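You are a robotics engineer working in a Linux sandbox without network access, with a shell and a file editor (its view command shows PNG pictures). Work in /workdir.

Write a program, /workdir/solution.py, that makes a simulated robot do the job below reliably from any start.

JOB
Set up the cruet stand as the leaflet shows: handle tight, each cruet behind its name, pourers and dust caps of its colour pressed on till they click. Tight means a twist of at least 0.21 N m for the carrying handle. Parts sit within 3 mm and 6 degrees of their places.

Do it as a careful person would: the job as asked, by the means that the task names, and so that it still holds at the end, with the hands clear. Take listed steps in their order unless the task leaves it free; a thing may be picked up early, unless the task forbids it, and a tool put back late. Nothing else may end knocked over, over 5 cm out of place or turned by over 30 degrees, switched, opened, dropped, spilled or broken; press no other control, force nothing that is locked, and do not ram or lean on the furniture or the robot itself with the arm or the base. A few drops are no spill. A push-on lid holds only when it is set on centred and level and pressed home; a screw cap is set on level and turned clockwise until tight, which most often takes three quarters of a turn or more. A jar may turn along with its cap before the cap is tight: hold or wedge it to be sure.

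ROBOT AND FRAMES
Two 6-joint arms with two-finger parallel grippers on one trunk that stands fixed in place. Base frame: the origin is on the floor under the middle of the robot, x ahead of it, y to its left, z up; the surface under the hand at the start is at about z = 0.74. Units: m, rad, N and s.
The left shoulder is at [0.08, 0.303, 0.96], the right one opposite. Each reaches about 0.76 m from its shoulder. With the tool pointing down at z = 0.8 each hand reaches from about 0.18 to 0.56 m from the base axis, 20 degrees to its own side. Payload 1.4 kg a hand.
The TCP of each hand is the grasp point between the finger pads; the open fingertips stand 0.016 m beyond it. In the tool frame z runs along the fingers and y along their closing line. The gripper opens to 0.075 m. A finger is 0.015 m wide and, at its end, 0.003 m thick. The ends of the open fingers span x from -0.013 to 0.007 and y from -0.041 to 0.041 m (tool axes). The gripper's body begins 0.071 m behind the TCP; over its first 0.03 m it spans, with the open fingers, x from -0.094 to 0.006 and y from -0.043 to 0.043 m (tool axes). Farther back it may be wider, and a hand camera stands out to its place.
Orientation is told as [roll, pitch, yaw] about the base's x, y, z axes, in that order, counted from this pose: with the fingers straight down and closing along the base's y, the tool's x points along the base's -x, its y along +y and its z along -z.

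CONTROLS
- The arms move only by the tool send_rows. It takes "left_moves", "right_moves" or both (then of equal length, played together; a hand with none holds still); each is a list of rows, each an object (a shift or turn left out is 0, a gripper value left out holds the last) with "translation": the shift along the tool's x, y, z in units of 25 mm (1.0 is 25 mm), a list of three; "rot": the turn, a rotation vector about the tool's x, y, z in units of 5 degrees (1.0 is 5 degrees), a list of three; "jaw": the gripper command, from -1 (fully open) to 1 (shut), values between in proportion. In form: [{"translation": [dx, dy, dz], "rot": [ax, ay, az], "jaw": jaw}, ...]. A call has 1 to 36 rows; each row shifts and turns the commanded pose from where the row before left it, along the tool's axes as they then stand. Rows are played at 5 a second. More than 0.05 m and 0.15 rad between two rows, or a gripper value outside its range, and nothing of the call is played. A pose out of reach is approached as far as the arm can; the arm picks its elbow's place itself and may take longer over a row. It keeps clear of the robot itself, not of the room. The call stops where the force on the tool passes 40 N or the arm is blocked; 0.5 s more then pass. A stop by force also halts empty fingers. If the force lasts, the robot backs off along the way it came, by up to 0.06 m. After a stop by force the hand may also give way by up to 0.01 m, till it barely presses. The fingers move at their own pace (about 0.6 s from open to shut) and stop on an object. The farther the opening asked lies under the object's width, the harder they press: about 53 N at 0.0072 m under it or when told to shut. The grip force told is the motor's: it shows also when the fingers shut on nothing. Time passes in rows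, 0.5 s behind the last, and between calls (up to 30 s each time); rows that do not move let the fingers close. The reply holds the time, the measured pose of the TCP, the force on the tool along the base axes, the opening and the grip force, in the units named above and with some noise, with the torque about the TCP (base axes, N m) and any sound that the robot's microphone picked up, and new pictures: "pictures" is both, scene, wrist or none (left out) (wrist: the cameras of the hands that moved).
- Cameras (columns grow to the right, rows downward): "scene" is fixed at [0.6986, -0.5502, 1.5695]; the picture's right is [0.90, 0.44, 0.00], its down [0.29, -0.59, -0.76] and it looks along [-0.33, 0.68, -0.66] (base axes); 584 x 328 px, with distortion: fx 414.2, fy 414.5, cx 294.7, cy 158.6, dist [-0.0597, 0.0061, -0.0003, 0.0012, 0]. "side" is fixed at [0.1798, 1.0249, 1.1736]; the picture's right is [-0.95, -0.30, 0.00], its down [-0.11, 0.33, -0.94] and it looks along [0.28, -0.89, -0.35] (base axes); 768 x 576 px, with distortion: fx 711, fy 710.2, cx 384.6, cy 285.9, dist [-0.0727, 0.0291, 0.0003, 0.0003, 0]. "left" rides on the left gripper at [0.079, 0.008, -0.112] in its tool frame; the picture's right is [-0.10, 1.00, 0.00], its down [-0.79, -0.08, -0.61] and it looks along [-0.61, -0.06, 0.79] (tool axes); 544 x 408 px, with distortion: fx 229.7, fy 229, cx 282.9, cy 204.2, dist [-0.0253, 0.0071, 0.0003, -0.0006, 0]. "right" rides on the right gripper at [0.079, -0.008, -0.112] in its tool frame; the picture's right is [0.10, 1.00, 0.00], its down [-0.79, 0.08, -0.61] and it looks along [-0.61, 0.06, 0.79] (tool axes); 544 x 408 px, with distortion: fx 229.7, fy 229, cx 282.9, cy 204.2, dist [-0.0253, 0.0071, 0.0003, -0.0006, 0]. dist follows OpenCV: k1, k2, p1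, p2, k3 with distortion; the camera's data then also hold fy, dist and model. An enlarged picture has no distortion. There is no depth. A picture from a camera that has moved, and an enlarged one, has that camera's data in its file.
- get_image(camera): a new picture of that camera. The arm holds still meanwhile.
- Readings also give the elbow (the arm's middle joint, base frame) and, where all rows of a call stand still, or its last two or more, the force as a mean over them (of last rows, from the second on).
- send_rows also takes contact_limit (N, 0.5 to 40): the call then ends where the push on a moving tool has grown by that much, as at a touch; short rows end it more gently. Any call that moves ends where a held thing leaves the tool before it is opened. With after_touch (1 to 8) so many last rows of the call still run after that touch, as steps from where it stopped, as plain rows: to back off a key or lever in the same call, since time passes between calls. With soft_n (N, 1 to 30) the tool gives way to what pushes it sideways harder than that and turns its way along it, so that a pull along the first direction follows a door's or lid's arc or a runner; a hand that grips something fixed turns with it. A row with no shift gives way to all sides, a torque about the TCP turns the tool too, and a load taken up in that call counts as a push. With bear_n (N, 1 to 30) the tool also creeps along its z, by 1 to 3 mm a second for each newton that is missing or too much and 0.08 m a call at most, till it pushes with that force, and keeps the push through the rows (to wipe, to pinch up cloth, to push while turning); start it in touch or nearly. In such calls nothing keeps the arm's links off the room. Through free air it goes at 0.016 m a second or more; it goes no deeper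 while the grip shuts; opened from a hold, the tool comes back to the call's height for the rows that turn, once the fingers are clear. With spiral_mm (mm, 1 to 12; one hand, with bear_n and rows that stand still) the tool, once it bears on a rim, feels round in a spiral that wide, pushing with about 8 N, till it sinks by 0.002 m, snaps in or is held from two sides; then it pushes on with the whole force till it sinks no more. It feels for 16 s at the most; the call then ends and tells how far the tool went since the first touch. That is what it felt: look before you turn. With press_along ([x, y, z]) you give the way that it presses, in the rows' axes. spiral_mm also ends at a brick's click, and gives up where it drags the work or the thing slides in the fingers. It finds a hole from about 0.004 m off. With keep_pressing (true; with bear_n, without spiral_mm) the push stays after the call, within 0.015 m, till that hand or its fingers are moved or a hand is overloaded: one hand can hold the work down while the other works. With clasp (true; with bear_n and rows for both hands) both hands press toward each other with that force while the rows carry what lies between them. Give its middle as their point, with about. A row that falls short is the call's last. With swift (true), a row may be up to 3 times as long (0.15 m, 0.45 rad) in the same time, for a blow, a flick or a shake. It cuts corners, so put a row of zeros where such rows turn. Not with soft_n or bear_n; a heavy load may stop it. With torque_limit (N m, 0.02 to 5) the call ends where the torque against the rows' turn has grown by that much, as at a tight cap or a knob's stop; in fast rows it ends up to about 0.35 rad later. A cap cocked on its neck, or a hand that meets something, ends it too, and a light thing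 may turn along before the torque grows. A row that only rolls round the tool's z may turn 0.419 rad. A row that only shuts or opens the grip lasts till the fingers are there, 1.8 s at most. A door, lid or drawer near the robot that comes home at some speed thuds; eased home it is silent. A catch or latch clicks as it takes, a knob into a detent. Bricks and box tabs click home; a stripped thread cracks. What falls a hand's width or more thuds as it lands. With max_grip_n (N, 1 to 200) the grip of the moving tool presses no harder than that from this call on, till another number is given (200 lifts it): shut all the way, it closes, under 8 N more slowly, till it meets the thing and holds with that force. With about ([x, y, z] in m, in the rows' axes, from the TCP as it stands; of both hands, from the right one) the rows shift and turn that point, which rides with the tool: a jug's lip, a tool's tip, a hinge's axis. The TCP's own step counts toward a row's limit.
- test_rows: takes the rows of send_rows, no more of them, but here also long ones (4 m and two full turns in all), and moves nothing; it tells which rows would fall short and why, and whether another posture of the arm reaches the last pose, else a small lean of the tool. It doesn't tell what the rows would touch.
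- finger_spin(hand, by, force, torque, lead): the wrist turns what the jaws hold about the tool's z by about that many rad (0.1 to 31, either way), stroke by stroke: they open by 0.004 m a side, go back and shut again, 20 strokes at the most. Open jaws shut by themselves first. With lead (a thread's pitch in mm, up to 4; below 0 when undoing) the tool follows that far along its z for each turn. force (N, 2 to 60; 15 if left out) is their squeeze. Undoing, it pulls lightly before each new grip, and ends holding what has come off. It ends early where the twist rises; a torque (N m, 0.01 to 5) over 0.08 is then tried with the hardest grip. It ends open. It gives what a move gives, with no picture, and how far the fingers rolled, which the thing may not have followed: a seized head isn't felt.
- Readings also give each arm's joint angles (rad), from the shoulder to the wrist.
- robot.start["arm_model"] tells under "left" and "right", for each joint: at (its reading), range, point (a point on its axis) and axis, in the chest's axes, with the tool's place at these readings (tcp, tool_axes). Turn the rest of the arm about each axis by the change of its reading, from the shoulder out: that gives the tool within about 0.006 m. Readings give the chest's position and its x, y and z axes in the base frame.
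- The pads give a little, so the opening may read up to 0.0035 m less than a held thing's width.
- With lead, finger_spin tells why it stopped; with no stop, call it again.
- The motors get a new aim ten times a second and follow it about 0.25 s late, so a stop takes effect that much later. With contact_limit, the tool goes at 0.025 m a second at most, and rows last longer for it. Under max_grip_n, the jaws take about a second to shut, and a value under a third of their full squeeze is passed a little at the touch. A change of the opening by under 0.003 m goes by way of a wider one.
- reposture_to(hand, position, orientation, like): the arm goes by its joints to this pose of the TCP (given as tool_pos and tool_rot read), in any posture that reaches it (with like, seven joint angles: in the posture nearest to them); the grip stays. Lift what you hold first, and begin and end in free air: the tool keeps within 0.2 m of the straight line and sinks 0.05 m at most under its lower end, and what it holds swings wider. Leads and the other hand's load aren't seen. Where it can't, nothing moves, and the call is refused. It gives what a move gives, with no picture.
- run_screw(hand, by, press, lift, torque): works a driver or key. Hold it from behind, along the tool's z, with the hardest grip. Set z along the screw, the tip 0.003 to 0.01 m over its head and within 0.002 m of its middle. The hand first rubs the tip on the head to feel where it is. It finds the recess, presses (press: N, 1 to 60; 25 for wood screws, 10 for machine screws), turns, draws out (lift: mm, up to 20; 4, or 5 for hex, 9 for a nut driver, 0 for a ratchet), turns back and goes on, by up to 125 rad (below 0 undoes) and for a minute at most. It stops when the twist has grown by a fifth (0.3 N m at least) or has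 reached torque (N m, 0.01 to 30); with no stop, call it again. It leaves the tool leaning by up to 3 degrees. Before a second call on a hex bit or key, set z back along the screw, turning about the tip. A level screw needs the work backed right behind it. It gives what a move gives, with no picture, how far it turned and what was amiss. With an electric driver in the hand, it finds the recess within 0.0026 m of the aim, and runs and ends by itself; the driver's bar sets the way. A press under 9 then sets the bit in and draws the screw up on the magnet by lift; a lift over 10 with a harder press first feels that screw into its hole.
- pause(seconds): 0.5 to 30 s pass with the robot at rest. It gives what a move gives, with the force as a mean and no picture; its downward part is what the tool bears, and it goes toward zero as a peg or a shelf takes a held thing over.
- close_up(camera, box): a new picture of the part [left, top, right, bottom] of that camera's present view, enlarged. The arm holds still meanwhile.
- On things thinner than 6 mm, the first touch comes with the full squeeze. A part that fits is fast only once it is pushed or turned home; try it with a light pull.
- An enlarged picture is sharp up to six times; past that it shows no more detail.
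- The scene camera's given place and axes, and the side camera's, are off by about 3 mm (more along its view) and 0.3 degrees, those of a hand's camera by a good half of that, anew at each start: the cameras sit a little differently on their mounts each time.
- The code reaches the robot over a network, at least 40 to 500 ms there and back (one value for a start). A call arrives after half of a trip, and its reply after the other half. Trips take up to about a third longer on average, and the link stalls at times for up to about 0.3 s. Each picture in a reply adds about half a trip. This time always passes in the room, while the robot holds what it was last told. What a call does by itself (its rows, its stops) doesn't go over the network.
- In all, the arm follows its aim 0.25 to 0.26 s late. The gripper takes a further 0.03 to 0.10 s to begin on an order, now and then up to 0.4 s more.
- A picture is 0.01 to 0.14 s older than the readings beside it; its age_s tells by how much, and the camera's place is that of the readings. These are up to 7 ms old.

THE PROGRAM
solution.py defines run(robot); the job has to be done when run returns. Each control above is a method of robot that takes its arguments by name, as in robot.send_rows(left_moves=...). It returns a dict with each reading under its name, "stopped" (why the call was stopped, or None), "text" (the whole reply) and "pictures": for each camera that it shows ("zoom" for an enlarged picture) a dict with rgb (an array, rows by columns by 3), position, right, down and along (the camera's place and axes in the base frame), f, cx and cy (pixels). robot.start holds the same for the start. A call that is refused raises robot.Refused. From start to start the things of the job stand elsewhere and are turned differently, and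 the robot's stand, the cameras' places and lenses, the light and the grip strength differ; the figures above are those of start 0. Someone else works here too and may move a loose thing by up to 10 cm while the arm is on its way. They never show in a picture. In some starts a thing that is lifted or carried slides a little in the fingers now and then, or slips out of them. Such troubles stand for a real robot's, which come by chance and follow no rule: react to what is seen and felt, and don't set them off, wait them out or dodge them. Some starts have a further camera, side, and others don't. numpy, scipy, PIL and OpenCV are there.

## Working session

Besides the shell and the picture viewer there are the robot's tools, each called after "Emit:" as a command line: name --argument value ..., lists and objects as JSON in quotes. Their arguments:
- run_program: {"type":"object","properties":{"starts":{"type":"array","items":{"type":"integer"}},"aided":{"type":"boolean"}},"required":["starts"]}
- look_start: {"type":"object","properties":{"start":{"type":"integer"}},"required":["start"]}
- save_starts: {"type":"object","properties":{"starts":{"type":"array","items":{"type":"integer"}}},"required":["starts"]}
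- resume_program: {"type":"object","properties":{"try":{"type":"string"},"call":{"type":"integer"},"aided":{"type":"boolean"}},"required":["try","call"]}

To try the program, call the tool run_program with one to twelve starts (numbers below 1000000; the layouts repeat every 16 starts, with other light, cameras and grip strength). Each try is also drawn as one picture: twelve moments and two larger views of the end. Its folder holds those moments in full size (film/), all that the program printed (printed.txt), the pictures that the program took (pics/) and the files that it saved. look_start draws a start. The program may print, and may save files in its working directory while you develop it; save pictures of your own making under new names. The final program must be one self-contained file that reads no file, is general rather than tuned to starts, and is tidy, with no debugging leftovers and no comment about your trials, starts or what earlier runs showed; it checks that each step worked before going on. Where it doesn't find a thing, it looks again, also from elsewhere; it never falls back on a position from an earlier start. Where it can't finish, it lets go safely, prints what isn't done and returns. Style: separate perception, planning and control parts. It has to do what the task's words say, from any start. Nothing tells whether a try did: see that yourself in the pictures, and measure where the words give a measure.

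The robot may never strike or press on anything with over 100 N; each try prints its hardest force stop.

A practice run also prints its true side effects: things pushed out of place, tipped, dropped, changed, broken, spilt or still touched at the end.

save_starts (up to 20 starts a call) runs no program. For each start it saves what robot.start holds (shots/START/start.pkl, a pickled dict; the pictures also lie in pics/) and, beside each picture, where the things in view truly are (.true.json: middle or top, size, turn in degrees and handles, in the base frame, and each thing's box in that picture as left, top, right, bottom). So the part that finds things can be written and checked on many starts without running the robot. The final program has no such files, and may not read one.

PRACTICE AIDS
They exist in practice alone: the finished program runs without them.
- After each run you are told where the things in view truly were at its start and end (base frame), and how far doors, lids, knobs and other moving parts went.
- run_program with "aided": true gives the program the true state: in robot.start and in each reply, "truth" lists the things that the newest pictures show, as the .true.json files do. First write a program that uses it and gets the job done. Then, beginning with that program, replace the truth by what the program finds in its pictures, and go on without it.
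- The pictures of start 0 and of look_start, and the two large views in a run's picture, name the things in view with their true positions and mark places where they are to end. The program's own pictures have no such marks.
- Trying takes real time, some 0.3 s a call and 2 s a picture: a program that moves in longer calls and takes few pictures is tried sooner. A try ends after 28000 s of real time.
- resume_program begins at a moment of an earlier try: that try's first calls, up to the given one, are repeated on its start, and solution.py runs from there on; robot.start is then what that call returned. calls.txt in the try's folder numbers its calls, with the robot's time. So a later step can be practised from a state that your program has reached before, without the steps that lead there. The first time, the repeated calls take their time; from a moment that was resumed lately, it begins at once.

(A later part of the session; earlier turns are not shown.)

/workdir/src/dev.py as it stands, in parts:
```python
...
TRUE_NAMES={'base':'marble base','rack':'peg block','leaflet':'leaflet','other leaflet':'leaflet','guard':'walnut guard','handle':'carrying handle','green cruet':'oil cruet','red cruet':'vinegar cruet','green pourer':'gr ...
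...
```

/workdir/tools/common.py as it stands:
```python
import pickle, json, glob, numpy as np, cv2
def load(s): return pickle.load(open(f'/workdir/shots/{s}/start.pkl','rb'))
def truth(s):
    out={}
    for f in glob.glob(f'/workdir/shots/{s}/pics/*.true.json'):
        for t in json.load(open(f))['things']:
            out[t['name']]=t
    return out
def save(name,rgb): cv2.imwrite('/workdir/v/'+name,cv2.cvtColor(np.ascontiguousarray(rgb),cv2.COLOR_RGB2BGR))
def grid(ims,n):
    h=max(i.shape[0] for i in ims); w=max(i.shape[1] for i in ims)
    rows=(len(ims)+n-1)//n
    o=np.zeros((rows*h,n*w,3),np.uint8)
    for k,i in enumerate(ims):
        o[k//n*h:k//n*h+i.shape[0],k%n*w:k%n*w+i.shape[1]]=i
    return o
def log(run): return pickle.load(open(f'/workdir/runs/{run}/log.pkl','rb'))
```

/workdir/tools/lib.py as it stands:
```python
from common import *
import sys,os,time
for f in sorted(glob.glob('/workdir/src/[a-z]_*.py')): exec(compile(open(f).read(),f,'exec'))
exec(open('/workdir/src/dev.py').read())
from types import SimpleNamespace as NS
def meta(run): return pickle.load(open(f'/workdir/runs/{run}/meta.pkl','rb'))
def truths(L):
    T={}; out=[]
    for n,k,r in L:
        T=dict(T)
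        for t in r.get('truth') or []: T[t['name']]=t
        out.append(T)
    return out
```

```bash
cd /workdir && grep -v "^\[[0-9]*\]    fit" runs/011_start9/dbg.txt | cut -c1-230 | head -150
```

```text
[11] find -> leaflet  [0.57 0.15 0.74] lean 0 err [ 7.  -1.4  0. ]
[11] find -> other leaflet  [ 0.6  -0.54  0.74] lean 0 err [ -62.1 -674.5   -2.5]
[24] find -> leaflet  [0.57 0.15 0.74] lean 0 err [ 7.  -6.8  0. ]
[24] find -> other leaflet  [ 0.59 -0.52  0.74] lean 0 err [ -67.5 -658.2   -2.5]
[24] find -> rack  [ 0.45 -0.16  0.74] lean 0 err [-1.  -3.4  0. ]
[24] find -> guard  [0.3  0.18 0.74] lean 0 err [-1.2 -1.4  0. ]
[24] find -> handle  [ 0.45 -0.22  0.75] lean 0 err [-2.2 -3.9  0. ]
[24] find -> green cruet  [0.41 0.25 0.74] lean 0 err [-0.1 -1.5  0. ]
[24] find -> red cruet  [0.4  0.4  0.74] lean 0 err [-0.4 -0.6  0. ]
[24] find -> green pourer  [ 0.45 -0.16  0.77] lean 0 err [-2.1 -4.3  0.2]
[24] find -> red pourer  [ 0.44 -0.1   0.77] lean 0 err [-2.9 -2.2  0.2]
[24] find -> green cap  [ 0.33 -0.07  0.74] lean 0 err [-3. -1.  0.]
[24] find -> red cap  [ 0.23 -0.06  0.74] lean 0 err [-2.5 -2.   0. ]
[24] mount ===== guard
[24] pick guard left tilt 0.15
[28] notice_moves -> []
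[38] pick -> w 0.0475
[39] SETBACK the left arm was stopped: stopped in row 1 (left hand): the held thing left the tool; the commanded pose is now the measured one
[39] recover False
[47] notice_moves -> ['guard']
[51] choose guard left [([0.298, 0.174, 0.74], 0)]
[52] find_again -> guard  [0.3  0.17 0.74] lean 0 err [-3.  -2.8  0. ]
[52] pick guard left tilt 0.15
[55] notice_moves -> []
[67] pick -> w 0.0575
[72] bring_over -> guard off [ 1.1 -0.4 45.3] turn [-0.1  0.6 -0.2] fast False TRUE ([-0.1, 0.6, 45.0], 1, 120.0) 
[85] enter -> guard off [-0.  -0.5 20.2] turn [-0.6 -0.7 -0.3] fast False TRUE ([-0.1, -0.4, 20.0], 1, 120.0) 
[87] press -> 4 0 F [0.5, 1.0, 2.8]  guard off [-1.6 -0.3 10.6] turn [ 0.3  0.5 -0.1] fast False TRUE ([0.9, -1.4, 11.0], 0, 120.0)
[89] press -> 5 2 F [-1.7, 0.8, 0.6]  guard off [0.5 0.3 1.6] turn [ 0.1  0.4 -0. ] fast False TRUE ([-1.1, 0.6, 1.0], 0, 120.0)
[90] confirm_entry -> guard off [0.5 0.4 1.5] turn [ 0.1  0.4 -0. ] fast False TRUE ([-1.1, 0.6, 1.0], 0, 120.0) 
[90] bed -> guard off [0.5 0.4 1.5] turn [ 0.1  0.4 -0. ] fast False TRUE ([-1.1, 0.6, 1.0], 0, 120.0) 
[95] insert -> guard off [0.3 0.2 0.5] turn [ 0.  0. -0.] fast False TRUE ([-0.1, 0.6, -0.0], 0, 120.0) 
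[95] mount -> 
[95] mount ===== handle
[95] pick handle right tilt 0.60
[99] notice_moves -> []
[111] pick -> w 0.0289
[117] bring_over -> handle off [-0.1  1.8 25.1] turn [ 0.2 -0.2  0. ] fast False TRUE ([-2.1, 1.5, 26.0], 3, 15.0) 
[127] press -> 3 0 F [1.8, 1.0, 0.5]  handle off [-2.4  0.2  7.8] turn [ 0.5 -0.1  0. ] fast False TRUE ([-0.1, -0.4, 7.0], 0, 15.0)
[127] enter -> handle off [-2.4  0.2  7.8] turn [ 0.5 -0.1  0. ] fast False TRUE ([-0.1, -0.4, 7.0], 0, 15.0) 
[129] press -> 4 0 F [0.9, 0.3, 2.8]  handle off [-0.8  0.4  5.4] turn [ 0.3  0.1 -0. ] fast False TRUE ([-0.1, -0.4, 5.0], 0, 15.0)
[130] confirm_entry -> handle off [-0.5  0.3  5.1] turn [-0.5 -0.   0. ] fast False TRUE ([-0.1, -0.4, 5.0], 0, 15.0) 
[131] turn -> 100 stop False twist 0.13 F [-1.6, -4.9, 0.5] h 5.0 [([0.433, 0.069, 0.887], -84.0), ([0.441, 0.074, 0.787], 120.0)]
[139] turn -> 100 stop False twist 0.08 F [-3.9, -5.2, 2.5] h 4.5 [([0.433, 0.069, 0.886], 177.0), ([0.441, 0.074, 0.787], 120.0)]
[145] turn -> 100 stop False twist 0.14 F [-2.8, -3.3, 3.0] h 4.5 [([0.433, 0.069, 0.886], 78.0), ([0.441, 0.074, 0.787], 120.0)]
[152] turn -> 100 stop False twist 0.07 F [-1.4, -1.8, 3.5] h 4.0 [([0.433, 0.069, 0.886], -22.0), ([0.441, 0.074, 0.787], 120.0)]
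[158] turn -> 100 stop False twist 0.15 F [-2.3, -3.9, 3.7] h 4.0 [([0.433, 0.069, 0.885], -122.0), ([0.441, 0.074, 0.787], 120.0)]
[165] turn -> 100 stop False twist 0.12 F [-4.5, -3.7, 3.4] h 3.5 [([0.433, 0.069, 0.885], 139.0), ([0.441, 0.074, 0.787], 120.0)]
[171] turn -> 100 stop False twist 0.15 F [-1.4, -4.3, 3.9] h 3.5 [([0.433, 0.069, 0.885], 40.0), ([0.441, 0.074, 0.787], 120.0)]
[178] turn -> 100 stop False twist 0.13 F [-4.3, -5.3, 1.4] h 3.1 [([0.433, 0.069, 0.884], -59.0), ([0.441, 0.074, 0.787], 120.0)]
[185] turn -> 100 stop False twist 0.10 F [-3.6, -5.0, 2.3] h 3.1 [([0.433, 0.069, 0.884], -157.0), ([0.441, 0.074, 0.787], 120.0)]
[192] turn -> 100 stop False twist 0.06 F [-5.1, -5.0, 1.6] h 2.4 [([0.433, 0.069, 0.884], 104.0), ([0.441, 0.074, 0.787], 120.0)]
[197] turn -> 100 stop False twist 0.12 F [-3.6, -3.8, 2.8] h 2.4 [([0.433, 0.069, 0.883], 4.0), ([0.441, 0.074, 0.787], 120.0)]
[206] turn -> 100 stop False twist 0.10 F [-3.4, -4.4, 1.0] h 1.9 [([0.433, 0.069, 0.883], -97.0), ([0.441, 0.074, 0.787], 120.0)]
[212] turn -> 100 stop False twist 0.12 F [-3.1, -4.6, 3.1] h 1.9 [([0.433, 0.069, 0.882], 163.0), ([0.441, 0.074, 0.787], 120.0)]
[218] turn -> 100 stop False twist 0.08 F [-2.4, -3.8, 2.5] h 1.4 [([0.433, 0.069, 0.882], 64.0), ([0.441, 0.074, 0.787], 120.0)]
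[223] SETBACK the right arm was stopped: stopped in row 15 (right hand): the torque grew by the amount asked; the commanded pose is now the measured one
[223] turn -> 100 stop True twist -0.03 F [1.2, 0.2, 3.2] h 1.4 [([0.433, 0.069, 0.882], 3.0), ([0.441, 0.074, 0.787], 120.0)]
[224] turn -> 5 stop False twist 0.37 F [2.4, 1.8, 9.0] h 1.4 [([0.433, 0.069, 0.882], 1.0), ([0.441, 0.074, 0.787], 120.0)]
[225] turn -> 5 stop False twist 0.39 F [-2.4, -2.7, 7.3] h 1.4 [([0.433, 0.069, 0.882], -1.0), ([0.441, 0.074, 0.787], 120.0)]
[226] turn -> 5 stop False twist 0.40 F [0.1, 0.1, 8.8] h 1.4 [([0.433, 0.069, 0.882], -2.0), ([0.441, 0.074, 0.787], 120.0)]
[227] turn -> 5 stop False twist 0.31 F [-0.5, -2.0, 8.9] h 1.4 [([0.433, 0.069, 0.882], -2.0), ([0.441, 0.074, 0.787], 120.0)]
[228] turn -> 5 stop False twist 0.25 F [-1.3, -1.0, 8.1] h 1.4 [([0.433, 0.069, 0.882], -3.0), ([0.441, 0.074, 0.787], 120.0)]
[229] turn -> 5 stop False twist 0.45 F [-2.1, -3.5, 7.9] h 1.4 [([0.433, 0.069, 0.882], -3.0), ([0.441, 0.074, 0.787], 120.0)]
[229] screw -> handle off [-0.2  0.3  1.4] turn [-0.8 -0.2  0. ] fast True TRUE ([-0.1, -0.4, 0.0], 0, -3.0) 
[234] insert -> handle off [0.1 0.2 0.1] turn [-0.3  0.1  0. ] fast True TRUE ([-0.1, -0.4, 0.0], 0, -3.0) 
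[234] mount -> 
[234] mount ===== green cruet
[234] pick green cruet right tilt 0.90
[240] notice_moves -> []
[252] pick -> w 0.0241
[259] bring_over -> green cruet off [-4.2  3.8 81.2] turn [ 1.1 -0.8  0. ] fast False TRUE ([-0.6, -4.7, 80.0], 1, 41.0) 
[271] enter -> green cruet off [ 0.7 -1.5 61.2] turn [ 0.4 -0.5  0. ] fast False TRUE ([1.4, 1.3, 60.0], 1, 41.0) 
[273] press -> 4 0 F [1.8, 1.4, 2.2]  green cruet off [ 0.7 -1.3  1.3] turn [ 0.1 -0.2  0. ] fast False TRUE ([0.4, 0.3, -0.0], 0, 41.0)
[274] confirm_entry -> green cruet off [ 0.6 -0.6  1.4] turn [-0.  -0.2  0. ] fast False TRUE ([0.4, 0.3, -0.0], 0, 41.0) 
[274] bed -> green cruet off [ 0.6 -0.6  1.4] turn [-0.  -0.2  0. ] fast False TRUE ([0.4, 0.3, -0.0], 0, 41.0) 
[279] insert -> green cruet off [ 0.2 -0.9  1.3] turn [-0.1  0.2  0. ] fast False TRUE ([0.4, 0.3, -0.0], 0, 41.0) 
[279] mount -> 
[279] mount ===== red cruet
[279] pick red cruet left tilt 0.60
[283] notice_moves -> []
[294] pick -> w 0.0242
[299] bring_over -> red cruet off [ 0.1  2.5 84.1] turn [ 0.1 -0.3  0. ] fast False TRUE ([-1.6, -1.2, 83.0], 0, 148.0) 
[305] enter -> red cruet off [-0.7 -1.8 61.5] turn [-0.5 -1.3 -0. ] fast False TRUE ([2.4, -0.2, 61.0], 1, 148.0) 
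[307] press -> 4 0 F [-2.3, 0.9, 0.4]  red cruet off [-0.  -0.6 -0.3] turn [ 0.  -0.6 -0. ] fast False TRUE ([1.4, -0.2, -0.0], 1, 149.0)
[308] confirm_entry -> red cruet off [-1.3 -1.   0.9] turn [ 0.6 -0.1  0. ] fast False TRUE ([1.4, -0.2, -0.0], 1, 149.0) 
[308] bed -> red cruet off [-1.3 -1.   0.9] turn [ 0.6 -0.1  0. ] fast False TRUE ([1.4, -0.2, -0.0], 1, 149.0) 
[313] insert -> red cruet off [-1.2 -0.7  1.2] turn [0.7 0.2 0. ] fast False TRUE ([1.4, -0.2, -0.0], 0, 149.0) 
[313] mount -> 
[313] mount ===== green pourer
[313] pick green pourer right tilt 0.45
[317] notice_moves -> []
[328] pick -> w 0.0263
[334] bring_over -> green pourer off [-3.1  0.2 33.3] turn [1.2 0.  0. ] fast False TRUE ([-2.0, -1.9, 33.0], 1, 14.0) 
[345] press -> 3 0 F [-0.7, -0.1, -1.4]  green pourer off [-2.9  0.5  5.9] turn [ 1.1 -1.1  0. ] fast False TRUE ([-1.0, -1.8, 4.0], 2, 15.0)
[345] enter -> green pourer off [-2.9  0.5  5.9] turn [ 1.1 -1.1  0. ] fast False TRUE ([-1.0, -1.8, 4.0], 2, 15.0) 
[347] press -> 8 0 F [-1.9, -1.9, 4.9]  green pourer off [-0.5  1.1 -0.6] turn [-0.1 -0.3 -0. ] fast False TRUE ([0.0, -0.8, 1.0], 0, 15.0)
[348] press -> 13 0 F [-1.8, -1.5, 11.0] snap green pourer off [-0.7  1.  -3.2] turn [ 0.1 -0.4 -0. ] fast False TRUE ([0.0, 0.2, 0.0], 0, 15.0)
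[348] click -> green pourer off [-0.7  1.  -3.2] turn [ 0.1 -0.4 -0. ] fast True TRUE ([0.0, 0.2, 0.0], 0, 15.0) snap
[353] insert -> green pourer off [0.1 0.2 0.2] turn [-0.8 -0.4 -0. ] fast True TRUE ([-0.0, 0.1, 0.0], 0, 15.0) snap
[353] mount -> 
[353] mount ===== red pourer
[353] pick red pourer left tilt 0.45
[358] notice_moves -> []
[369] pick -> w 0.0263
[375] bring_over -> red pourer off [-0.3  0.8 34.8] turn [ 0.2  0.3 -0. ] fast False TRUE ([0.2, 0.7, 35.0], 0, -125.0) 
[381] enter -> red pourer off [-0.2 -0.1  9.7] turn [-0.9 -1.1 -0. ] fast False TRUE ([0.3, -1.2, 10.0], 1, -125.0) 
[383] press -> 8 0 F [0.7, 0.1, 7.6]  red pourer off [-0.4  0.5 -0.7] turn [-0.1 -0.  -0. ] fast False TRUE ([0.3, -0.2, 1.0], 0, -125.0)
[384] press -> 13 0 F [0.9, -1.0, 11.5] snap red pourer off [-1.6 -0.1 -2.4] turn [-0.2 -0.2 -0. ] fast False TRUE ([0.3, -0.2, 0.0], 0, -124.0)
[384] click -> red pourer off [-1.6 -0.1 -2.4] turn [-0.2 -0.2 -0. ] fast True TRUE ([0.3, -0.2, 0.0], 0, -124.0) snap
[389] insert -> red pourer off [ 0.4  0.2 -0.3] turn [0.9 0.8 0. ] fast True TRUE ([0.3, -0.0, 0.0], 0, -124.0) snap
[389] mount -> 
[389] mount ===== green cap
[389] pick green cap right tilt 0.45
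[393] notice_moves -> []
[407] pick -> w 0.0136
[412] bring_over -> green cap off [ 1.1  0.8 32.1] turn [ 0.  -0.3 -0. ] fast False TRUE ([-1.1, 1.3, 33.0], 1, -20.0) 
[421] press -> 3 0 F [-3.0, -2.8, -2.3]  green cap off [-2.2  4.4  3.4] turn [ 1.5 -2.3  0. ] fast False TRUE ([-1.0, -0.8, 3.0], 2, -20.0)
[421] enter -> green cap off [-2.2  4.4  3.4] turn [ 1.5 -2.3  0. ] fast False TRUE ([-1.0, -0.8, 3.0], 2, -20.0) 
[423] press -> 8 0 F [-1.0, 0.1, 4.7]  green cap off [-0.6  1.8 -1. ] turn [ 0.4 -0.3 -0. ] fast False TRUE ([-0.0, -0.8, 1.0], 0, -20.0)
[424] press -> 13 0 F [0.1, 0.4, 11.0] snap green cap off [-0.6  1.7 -3.4] turn [ 0.4 -0.3 -0. ] fast False TRUE ([-0.0, -0.8, 0.0], 1, -20.0)
[424] click -> green cap off [-0.6  1.7 -3.4] turn [ 0.4 -0.3 -0. ] fast True TRUE ([-0.0, -0.8, 0.0], 1, -20.0) snap
[429] insert -> green cap off [ 0.   0.1 -0.2] turn [-0.1  0.3  0. ] fast True TRUE ([-0.0, 0.2, 0.0], 0, -20.0) snap
[429] mount -> 
[429] mount ===== red cap
[429] pick red cap left tilt 0.30
[433] notice_moves -> []
[446] SETBACK the fingers did not close on the red cap
[446] recover False
[453] notice_moves -> []
[453] pick red cap left tilt 0.30
[456] notice_moves -> []
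[469] SETBACK the fingers did not close on the red cap
[469] recover False
[476] notice_moves -> []
[476] pick red cap left tilt 0.30
[479] notice_moves -> []
[492] SETBACK the fingers did not close on the red cap
[492] recover True
[499] notice_moves -> []
[499] pick red cap left tilt 0.30
[502] notice_moves -> []
[515] SETBACK the fingers did not close on the red cap
[515] recover False
[522] notice_moves -> []
[522] pick red cap left tilt 0.30
[525] notice_moves -> []
[538] SETBACK the fingers did not close on the red cap
[538] recover False
[545] notice_moves -> []
```

View /workdir/runs/011_start9/film.png

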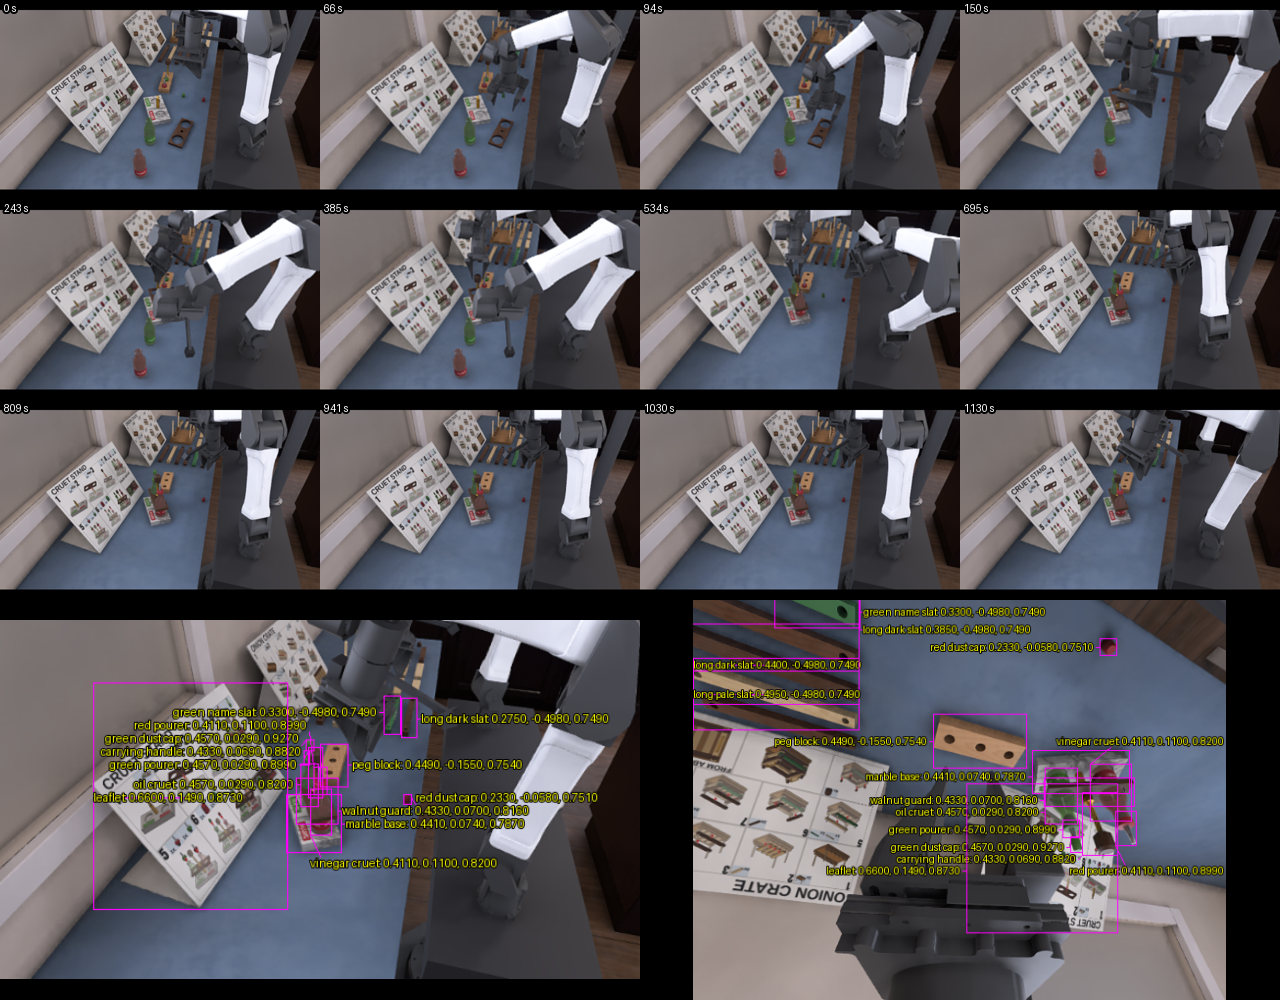

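```bash
cd /workdir && cat > tools/calls.py <<'E'
from lib import *
run,a,b=sys.argv[1],int(sys.argv[2]),int(sys.argv[3])
L=pickle.load(open(f'/workdir/runs/{run}/log.pkl','rb'))
names=sys.argv[4:]
T=truths(L)
for i in range(a,b+1):
    n,k,r=L[i]
    h='left' if 'left_moves' in k or k.get('camera')=='left' else 'right'
    s=f'{i} {n} {k.get("camera",h)} '
    if h+'_moves' in k:
        rows=k[h+'_moves']; s+=f"rows {len(rows)} jaw {rows[0].get('jaw','')} t {r['time_s']} pos {r[h+'_tool_pos']} F {r[h+'_force']} w {r[h+'_gripper_width']} g {r[h+'_finger_force']} {r['stopped'] or ''} {r.get('heard','')}"
    for nm in names:
        t=T[i].get(TRUE_NAMES[nm]); s+=f" | {t['centre']} {t['yaw']} {t['tilt']}"
    print(s)
E
cd tools && python calls.py 011_start9 429 450 'red cap'; python calls.py 011_start9 28 42 'guard'; grep -n "^\[\(4[34][0-9]\|3[0-9]\)\]" ../runs/011_start9/dbg.txt | cut -c1-200
```

```text
429 close_up left  | [0.233, -0.058, 0.751] -29.0 0
430 send_rows right rows 20 jaw  t 645.0 pos [0.2777, -0.3013, 0.9968] F [2.3, 0.0, 0.3] w 0.0265 g 0.1   | [0.233, -0.058, 0.751] -29.0 0
431 send_rows left rows 1 jaw 0.11999999999999988 t 646.0 pos [0.2717, 0.1385, 1.0929] F [-0.2, 0.6, 0.3] w 0.0333 g 0.0   | [0.233, -0.058, 0.751] -29.0 0
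432 send_rows left rows 18 jaw  t 650.2 pos [0.2336, -0.0434, 0.9107] F [-1.9, 1.3, -0.2] w 0.0333 g 0.0   | [0.233, -0.058, 0.751] -29.0 0
433 get_image left  | [0.233, -0.058, 0.751] -29.0 0
434 send_rows left rows 5 jaw  t 652.3 pos [0.2545, -0.1063, 0.828] F [-1.2, 3.5, -0.1] w 0.0333 g 0.1   | [0.233, -0.058, 0.751] -29.0 0
435 send_rows left rows 4 jaw  t 653.7 pos [0.2347, -0.0448, 0.8076] F [1.9, -3.5, -1.1] w 0.0333 g 0.0   | [0.233, -0.058, 0.751] -29.0 0
436 close_up left  | [0.233, -0.058, 0.751] -29.0 0
437 send_rows left rows 3 jaw  t 655.3 pos [0.2311, -0.051, 0.7911] F [0.9, 0.8, 1.0] w 0.0333 g 0.0   | [0.233, -0.058, 0.751] -29.0 0
438 send_rows left rows 2 jaw  t 656.4 pos [0.2302, -0.05, 0.7902] F [-1.2, 2.9, 1.7] w 0.0333 g 0.0   | [0.233, -0.058, 0.751] -29.0 0
439 send_rows left rows 2 jaw  t 657.4 pos [0.2301, -0.0498, 0.7881] F [-1.2, 2.4, 0.7] w 0.0333 g 0.1   | [0.233, -0.058, 0.751] -29.0 0
440 send_rows left rows 1 jaw  t 658.2 pos [0.2321, -0.0535, 0.7884] F [-0.5, 2.0, -0.2] w 0.0333 g 0.1   | [0.233, -0.058, 0.751] -29.0 0
441 close_up left  | [0.233, -0.058, 0.751] -29.0 0
442 send_rows left rows 3 jaw  t 659.2 pos [0.2322, -0.0536, 0.7885] F [-0.3, 2.1, 0.8] w 0.0333 g 0.2   | [0.233, -0.058, 0.751] -29.0 0
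443 send_rows left rows 3 jaw  t 660.5 pos [0.2327, -0.0588, 0.7856] F [-1.8, 2.7, 0.8] w 0.0333 g 0.1   | [0.233, -0.058, 0.751] -29.0 0
444 send_rows left rows 3 jaw  t 661.6 pos [0.2289, -0.0558, 0.7878] F [1.7, -3.8, 0.1] w 0.0333 g 0.1   | [0.233, -0.058, 0.751] -29.0 0
445 send_rows left rows 3 jaw  t 662.9 pos [0.2308, -0.0552, 0.7851] F [-2.1, 2.1, 0.7] w 0.0333 g 0.0   | [0.233, -0.058, 0.751] -29.0 0
446 send_rows left rows 1 jaw 1.0 t 663.9 pos [0.2308, -0.055, 0.7843] F [-1.2, 1.7, -0.4] w 0.0 g 36.5   | [0.233, -0.058, 0.751] -29.0 0
447 send_rows left rows 2 jaw  t 664.9 pos [0.227, -0.0488, 0.7934] F [0.5, 1.2, -2.6] w 0.0 g 36.4   | [0.233, -0.058, 0.751] -29.0 0
448 send_rows left rows 1 jaw 0.28 t 665.9 pos [0.2286, -0.0509, 0.7966] F [-0.2, 0.2, -0.4] w 0.0269 g 0.3   | [0.233, -0.058, 0.751] -29.0 0
449 send_rows left rows 6 jaw  t 667.7 pos [0.2378, -0.047, 0.8607] F [0.1, 0.1, -1.3] w 0.0269 g 0.1   | [0.233, -0.058, 0.751] -29.0 0
450 get_image scene  | [0.233, -0.058, 0.751] -29.0 0
28 get_image left  | [0.299, 0.177, 0.746] 80.0 0
29 send_rows left rows 4 jaw  t 68.8 pos [0.2952, 0.1856, 0.804] F [-0.4, -1.0, 1.7] w 0.075 g 0.0   | [0.299, 0.177, 0.746] 80.0 0
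30 close_up left  | [0.299, 0.177, 0.746] 80.0 0
31 send_rows left rows 4 jaw  t 70.5 pos [0.2937, 0.1845, 0.7752] F [-0.2, 0.3, 1.2] w 0.075 g 0.0   | [0.299, 0.177, 0.746] 80.0 0
32 close_up left  | [0.299, 0.177, 0.746] 80.0 0
33 send_rows left rows 2 jaw  t 71.8 pos [0.2942, 0.1838, 0.7621] F [0.2, 0.8, 0.6] w 0.075 g 0.0   | [0.299, 0.177, 0.746] 80.0 0
34 send_rows left rows 1 jaw  t 72.6 pos [0.2921, 0.1823, 0.7587] F [-2.8, 1.9, 1.7] w 0.075 g 0.0   | [0.299, 0.177, 0.746] 80.0 0
35 send_rows left rows 1 jaw  t 73.5 pos [0.2948, 0.1812, 0.7598] F [-1.0, -0.4, -1.9] w 0.075 g 0.0   | [0.299, 0.177, 0.746] 80.0 0
36 send_rows left rows 1 jaw 1.0 t 75.0 pos [0.2949, 0.1811, 0.7599] F [0.0, 0.0, -0.1] w 0.0575 g 51.3   | [0.299, 0.177, 0.746] 80.0 0
37 send_rows left rows 5 jaw  t 76.7 pos [0.295, 0.1814, 0.7799] F [-0.4, 0.0, -1.6] w 0.0475 g 0.0   | [0.301, 0.178, 0.746] 80.0 0
38 close_up left  | [0.301, 0.178, 0.746] 80.0 0
39 send_rows left rows 4 jaw  t 77.9 pos [0.297, 0.1804, 0.7824] F [-2.5, 0.6, 1.3] w 0.0 g 31.3 stopped in row 1 (left hand): the held thing left the tool; the commanded pose is now the measured one  | [0.301, 0.178, 0.746] 80.0 0
40 send_rows left rows 2 jaw  t 79.0 pos [0.2973, 0.1805, 0.7824] F [-0.8, -0.1, 0.6] w 0.0 g 31.3   | [0.301, 0.178, 0.746] 80.0 0
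41 send_rows left rows 2 jaw  t 80.0 pos [0.297, 0.1805, 0.7823] F [0.0, -1.0, 0.2] w 0.0 g 30.9   | [0.301, 0.178, 0.746] 80.0 0
42 send_rows left rows 1 jaw -0.8666666666666669 t 81.2 pos [0.297, 0.1806, 0.7822] F [0.8, -0.4, 0.4] w 0.0696 g 0.1   | [0.301, 0.178, 0.746] 80.0 0
27:[30]    fit left guard 0.93 [-2.5 -0.1 -0.2]
28:[32]    fit left guard 0.94 [-0.4 -0.8  0. ]
29:[38]    fit left guard 0.92 [  2.1   0.5 -19.2]
30:[38] pick -> w 0.0475
31:[39] SETBACK the left arm was stopped: stopped in row 1 (left hand): the held thing left the tool; the commanded pose is now the measured one
32:[39] recover False
215:[433] notice_moves -> []
216:[436]    fit left red cap 1.00 [-0.2 -2.9  0.4]
217:[441]    fit left red cap 1.00 [-0.8 -0.2 -0.5]
218:[446] SETBACK the fingers did not close on the red cap
219:[446] recover False
```

```bash
cd /workdir/tools && python - <<'E'
from lib import *
L=pickle.load(open(f'/workdir/runs/011_start9/log.pkl','rb'))
for i in (435,437,442,445,37):
    r=L[i][2]; print(i,[l for l in r['text'].split('\n') if not l.startswith('right') and 'truth' not in l][:14]); print(r.keys() if i==437 else '')
import collections
C=collections.Counter()
for s in (1,2,4,7,9,12):
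    L=pickle.load(open(f'/workdir/runs/011_start{s}/log.pkl','rb'))
    for i,(n,k,r) in enumerate(L):
        for l in r.get('text','').split('\n'):
            if not l.startswith(('left_','right_','time','chest','truth')): C[(s,''.join(c for c in l if not c.isdigit())[:150])]+=1
for k,v in C.most_common(40): print(v,k)
E
```

```text
435 ['time_s: 653.7', 'left_tool_pos: [0.2347, -0.0448, 0.8076]', 'left_tool_rot: [-0.014, -0.307, -2.16]', 'left_force: [1.9, -3.5, -1.1]', 'left_moment: [0.09, 0.02, 0.04]', 'left_gripper_width: 0.0333', 'left_finger_force: 0.0', 'left_joint angles: [1.08, 0.555, 0.0, 1.803, 0.648, 1.293, -1.065]', 'left_elbow: [0.1349, 0.16, 1.1842]', "left joints allow a turn about the tool's z of: [0.873, -3.316]", 'chest position: [0.0, -0.0001, 0.9601]', 'chest axes: [[1.0, 0.0, 0.0], [0.0, 1.0, 0.0], [0.0, 0.0, 1.0]]']

437 ['time_s: 655.3', 'left_tool_pos: [0.2311, -0.051, 0.7911]', 'left_tool_rot: [-0.007, -0.311, -2.173]', 'left_force: [0.9, 0.8, 1.0]', 'left_moment: [0.06, 0.01, -0.07]', 'left_gripper_width: 0.0333', 'left_finger_force: 0.0', 'left_joint angles: [1.096, 0.597, 0.0, 1.813, 0.586, 1.295, -1.058]', 'left_elbow: [0.137, 0.15, 1.178]', "left hand out of reach, approached as far as the arm can: row 3 (row 3: the arm would meet the robot's body; short by 0.006 m and 0.0 rad)", "left joints allow a turn about the tool's z of: [0.0, -3.316]", 'chest position: [0.0, -0.0001, 0.9601]', 'chest axes: [[1.0, 0.0, 0.0], [0.0, 1.0, 0.0], [0.0, 0.0, 1.0]]']
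dict_keys(['stopped', 'text', 'time_s', 'left_tool_pos', 'left_tool_rot', 'left_force', 'left_moment', 'left_gripper_width', 'left_finger_force', 'left_joint angles', 'left_elbow', 'left hand out of reach, approached as far as the arm can', 'right_tool_pos', 'right_tool_rot', 'right_force', 'right_moment', 'right_gripper_width', 'right_finger_force', 'right_joint angles', 'right_elbow', "left joints allow a turn about the tool's z of", 'chest position', 'chest axes', 'truth', 'pictures', 'real'])
442 ['time_s: 659.2', 'left_tool_pos: [0.2322, -0.0536, 0.7885]', 'left_tool_rot: [-0.021, -0.305, -2.171]', 'left_force: [-0.3, 2.1, 0.8]', 'left_moment: [0.0, 0.0, 0.01]', 'left_gripper_width: 0.0333', 'left_finger_force: 0.2', 'left_joint angles: [1.096, 0.623, 0.0, 1.782, 0.607, 1.292, -1.061]', 'left_elbow: [0.14, 0.1449, 1.175]', "left hand out of reach, approached as far as the arm can: row 1 (row 1: the arm would meet the robot's body; short by 0.007 m and 0.017 rad)", "left joints allow a turn about the tool's z of: [0.0, -3.316]", 'chest position: [0.0, -0.0001, 0.9601]', 'chest axes: [[1.0, 0.0, 0.0], [0.0, 1.0, 0.0], [0.0, 0.0, 1.0]]']

445 ['time_s: 662.9', 'left_tool_pos: [0.2308, -0.0552, 0.7851]', 'left_tool_rot: [-0.063, -0.286, -2.164]', 'left_force: [-2.1, 2.1, 0.7]', 'left_moment: [0.02, -0.02, -0.03]', 'left_gripper_width: 0.0333', 'left_finger_force: 0.0', 'left_joint angles: [1.1, 0.665, 0.0, 1.723, 0.668, 1.29, -1.061]', 'left_elbow: [0.143, 0.1371, 1.1682]', "left hand out of reach, approached as far as the arm can: row 3 (row 3: the arm would meet the robot's body; short by 0.006 m and 0.017 rad)", "left joints allow a turn about the tool's z of: [0.0, -3.316]", 'chest position: [0.0, -0.0001, 0.9601]', 'chest axes: [[1.0, 0.0, 0.0], [0.0, 1.0, 0.0], [0.0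, 0.0, 1.0]]']

37 ['time_s: 76.7', 'left_tool_pos: [0.295, 0.1814, 0.7799]', 'left_tool_rot: [-0.016, -0.147, -1.651]', 'left_force: [-0.4, 0.0, -1.6]', 'left_moment: [-0.03, -0.02, 0.05]', 'left_gripper_width: 0.0475', 'left_finger_force: 0.0', 'left_joint angles: [0.529, 0.309, 0.0, 2.335, 0.449, 1.433, -1.121]', 'left_elbow: [0.1469, 0.249, 1.2108]', "left joints allow a turn about the tool's z of: [0.873, -3.316]", 'chest position: [0.0, -0.0001, 0.9601]', 'chest axes: [[1.0, 0.0, 0.0], [0.0, 1.0, 0.0], [0.0, 0.0, 1.0]]']

361 (9, "left joints allow a turn about the tool's z of: [., -.]")
282 (7, "left joints allow a turn about the tool's z of: [., -.]")
269 (12, "left joints allow a turn about the tool's z of: [., -.]")
228 (2, "right joints allow a turn about the tool's z of: [., -.]")
219 (9, "right joints allow a turn about the tool's z of: [., -.]")
206 (1, "left joints allow a turn about the tool's z of: [., -.]")
203 (1, "right joints allow a turn about the tool's z of: [., -.]")
203 (4, "right joints allow a turn about the tool's z of: [., -.]")
155 (2, "left joints allow a turn about the tool's z of: [., -.]")
127 (9, '. times; it has an f, cx and cy of its own')
112 (1, '. times; it has an f, cx and cy of its own')
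112 (2, '. times; it has an f, cx and cy of its own')
104 (9, 'taken')
102 (7, '. times; it has an f, cx and cy of its own')
96 (4, '. times; it has an f, cx and cy of its own')
96 (12, '. times; it has an f, cx and cy of its own')
89 (4, "left joints allow a turn about the tool's z of: [., -.]")
53 (7, "right joints allow a turn about the tool's z of: [., -.]")
42 (12, "right joints allow a turn about the tool's z of: [., -.]")
27 (1, 'taken')
20 (4, 'taken')
18 (2, 'taken')
17 (12, 'taken')
16 (7, 'taken')
14 (9, "left hand out of reach, approached as far as the arm can: row  (row : the arm would meet the robot's body; short by . m and . rad)")
4 (1, 'heard: snap')
4 (2, 'heard: snap')
4 (4, 'heard: snap')
4 (7, 'heard: snap')
4 (12, 'heard: snap')
3 (9, 'heard: snap')
2 (1, 'stopped in row  (right hand): the torque grew by the amount asked; the commanded pose is now the measured one')
1 (2, 'stopped in row  (right hand): the torque grew by the amount asked; the commanded pose is now the measured one')
1 (4, 'stopped in row  (right hand): the torque grew by the amount asked; the commanded pose is now the measured one')
1 (7, 'stopped in row  (left hand): the torque grew by the amount asked; the commanded pose is now the measured one')
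1 (7, "right joints allow a turn about the tool's z of: [., .]")
1 (9, 'stopped in row  (left hand): the held thing left the tool; the commanded pose is now the measured one')
1 (9, 'stopped in row  (right hand): the torque grew by the amount asked; the commanded pose is now the measured one')
1 (9, 'left hand out of reach, approached as far as the arm can: row  (row : joint  at its end ( is at the shoulder); short by . m and . rad)')
1 (12, 'stopped in row  (left hand): the torque grew by the amount asked; the commanded pose is now the measured one')
```

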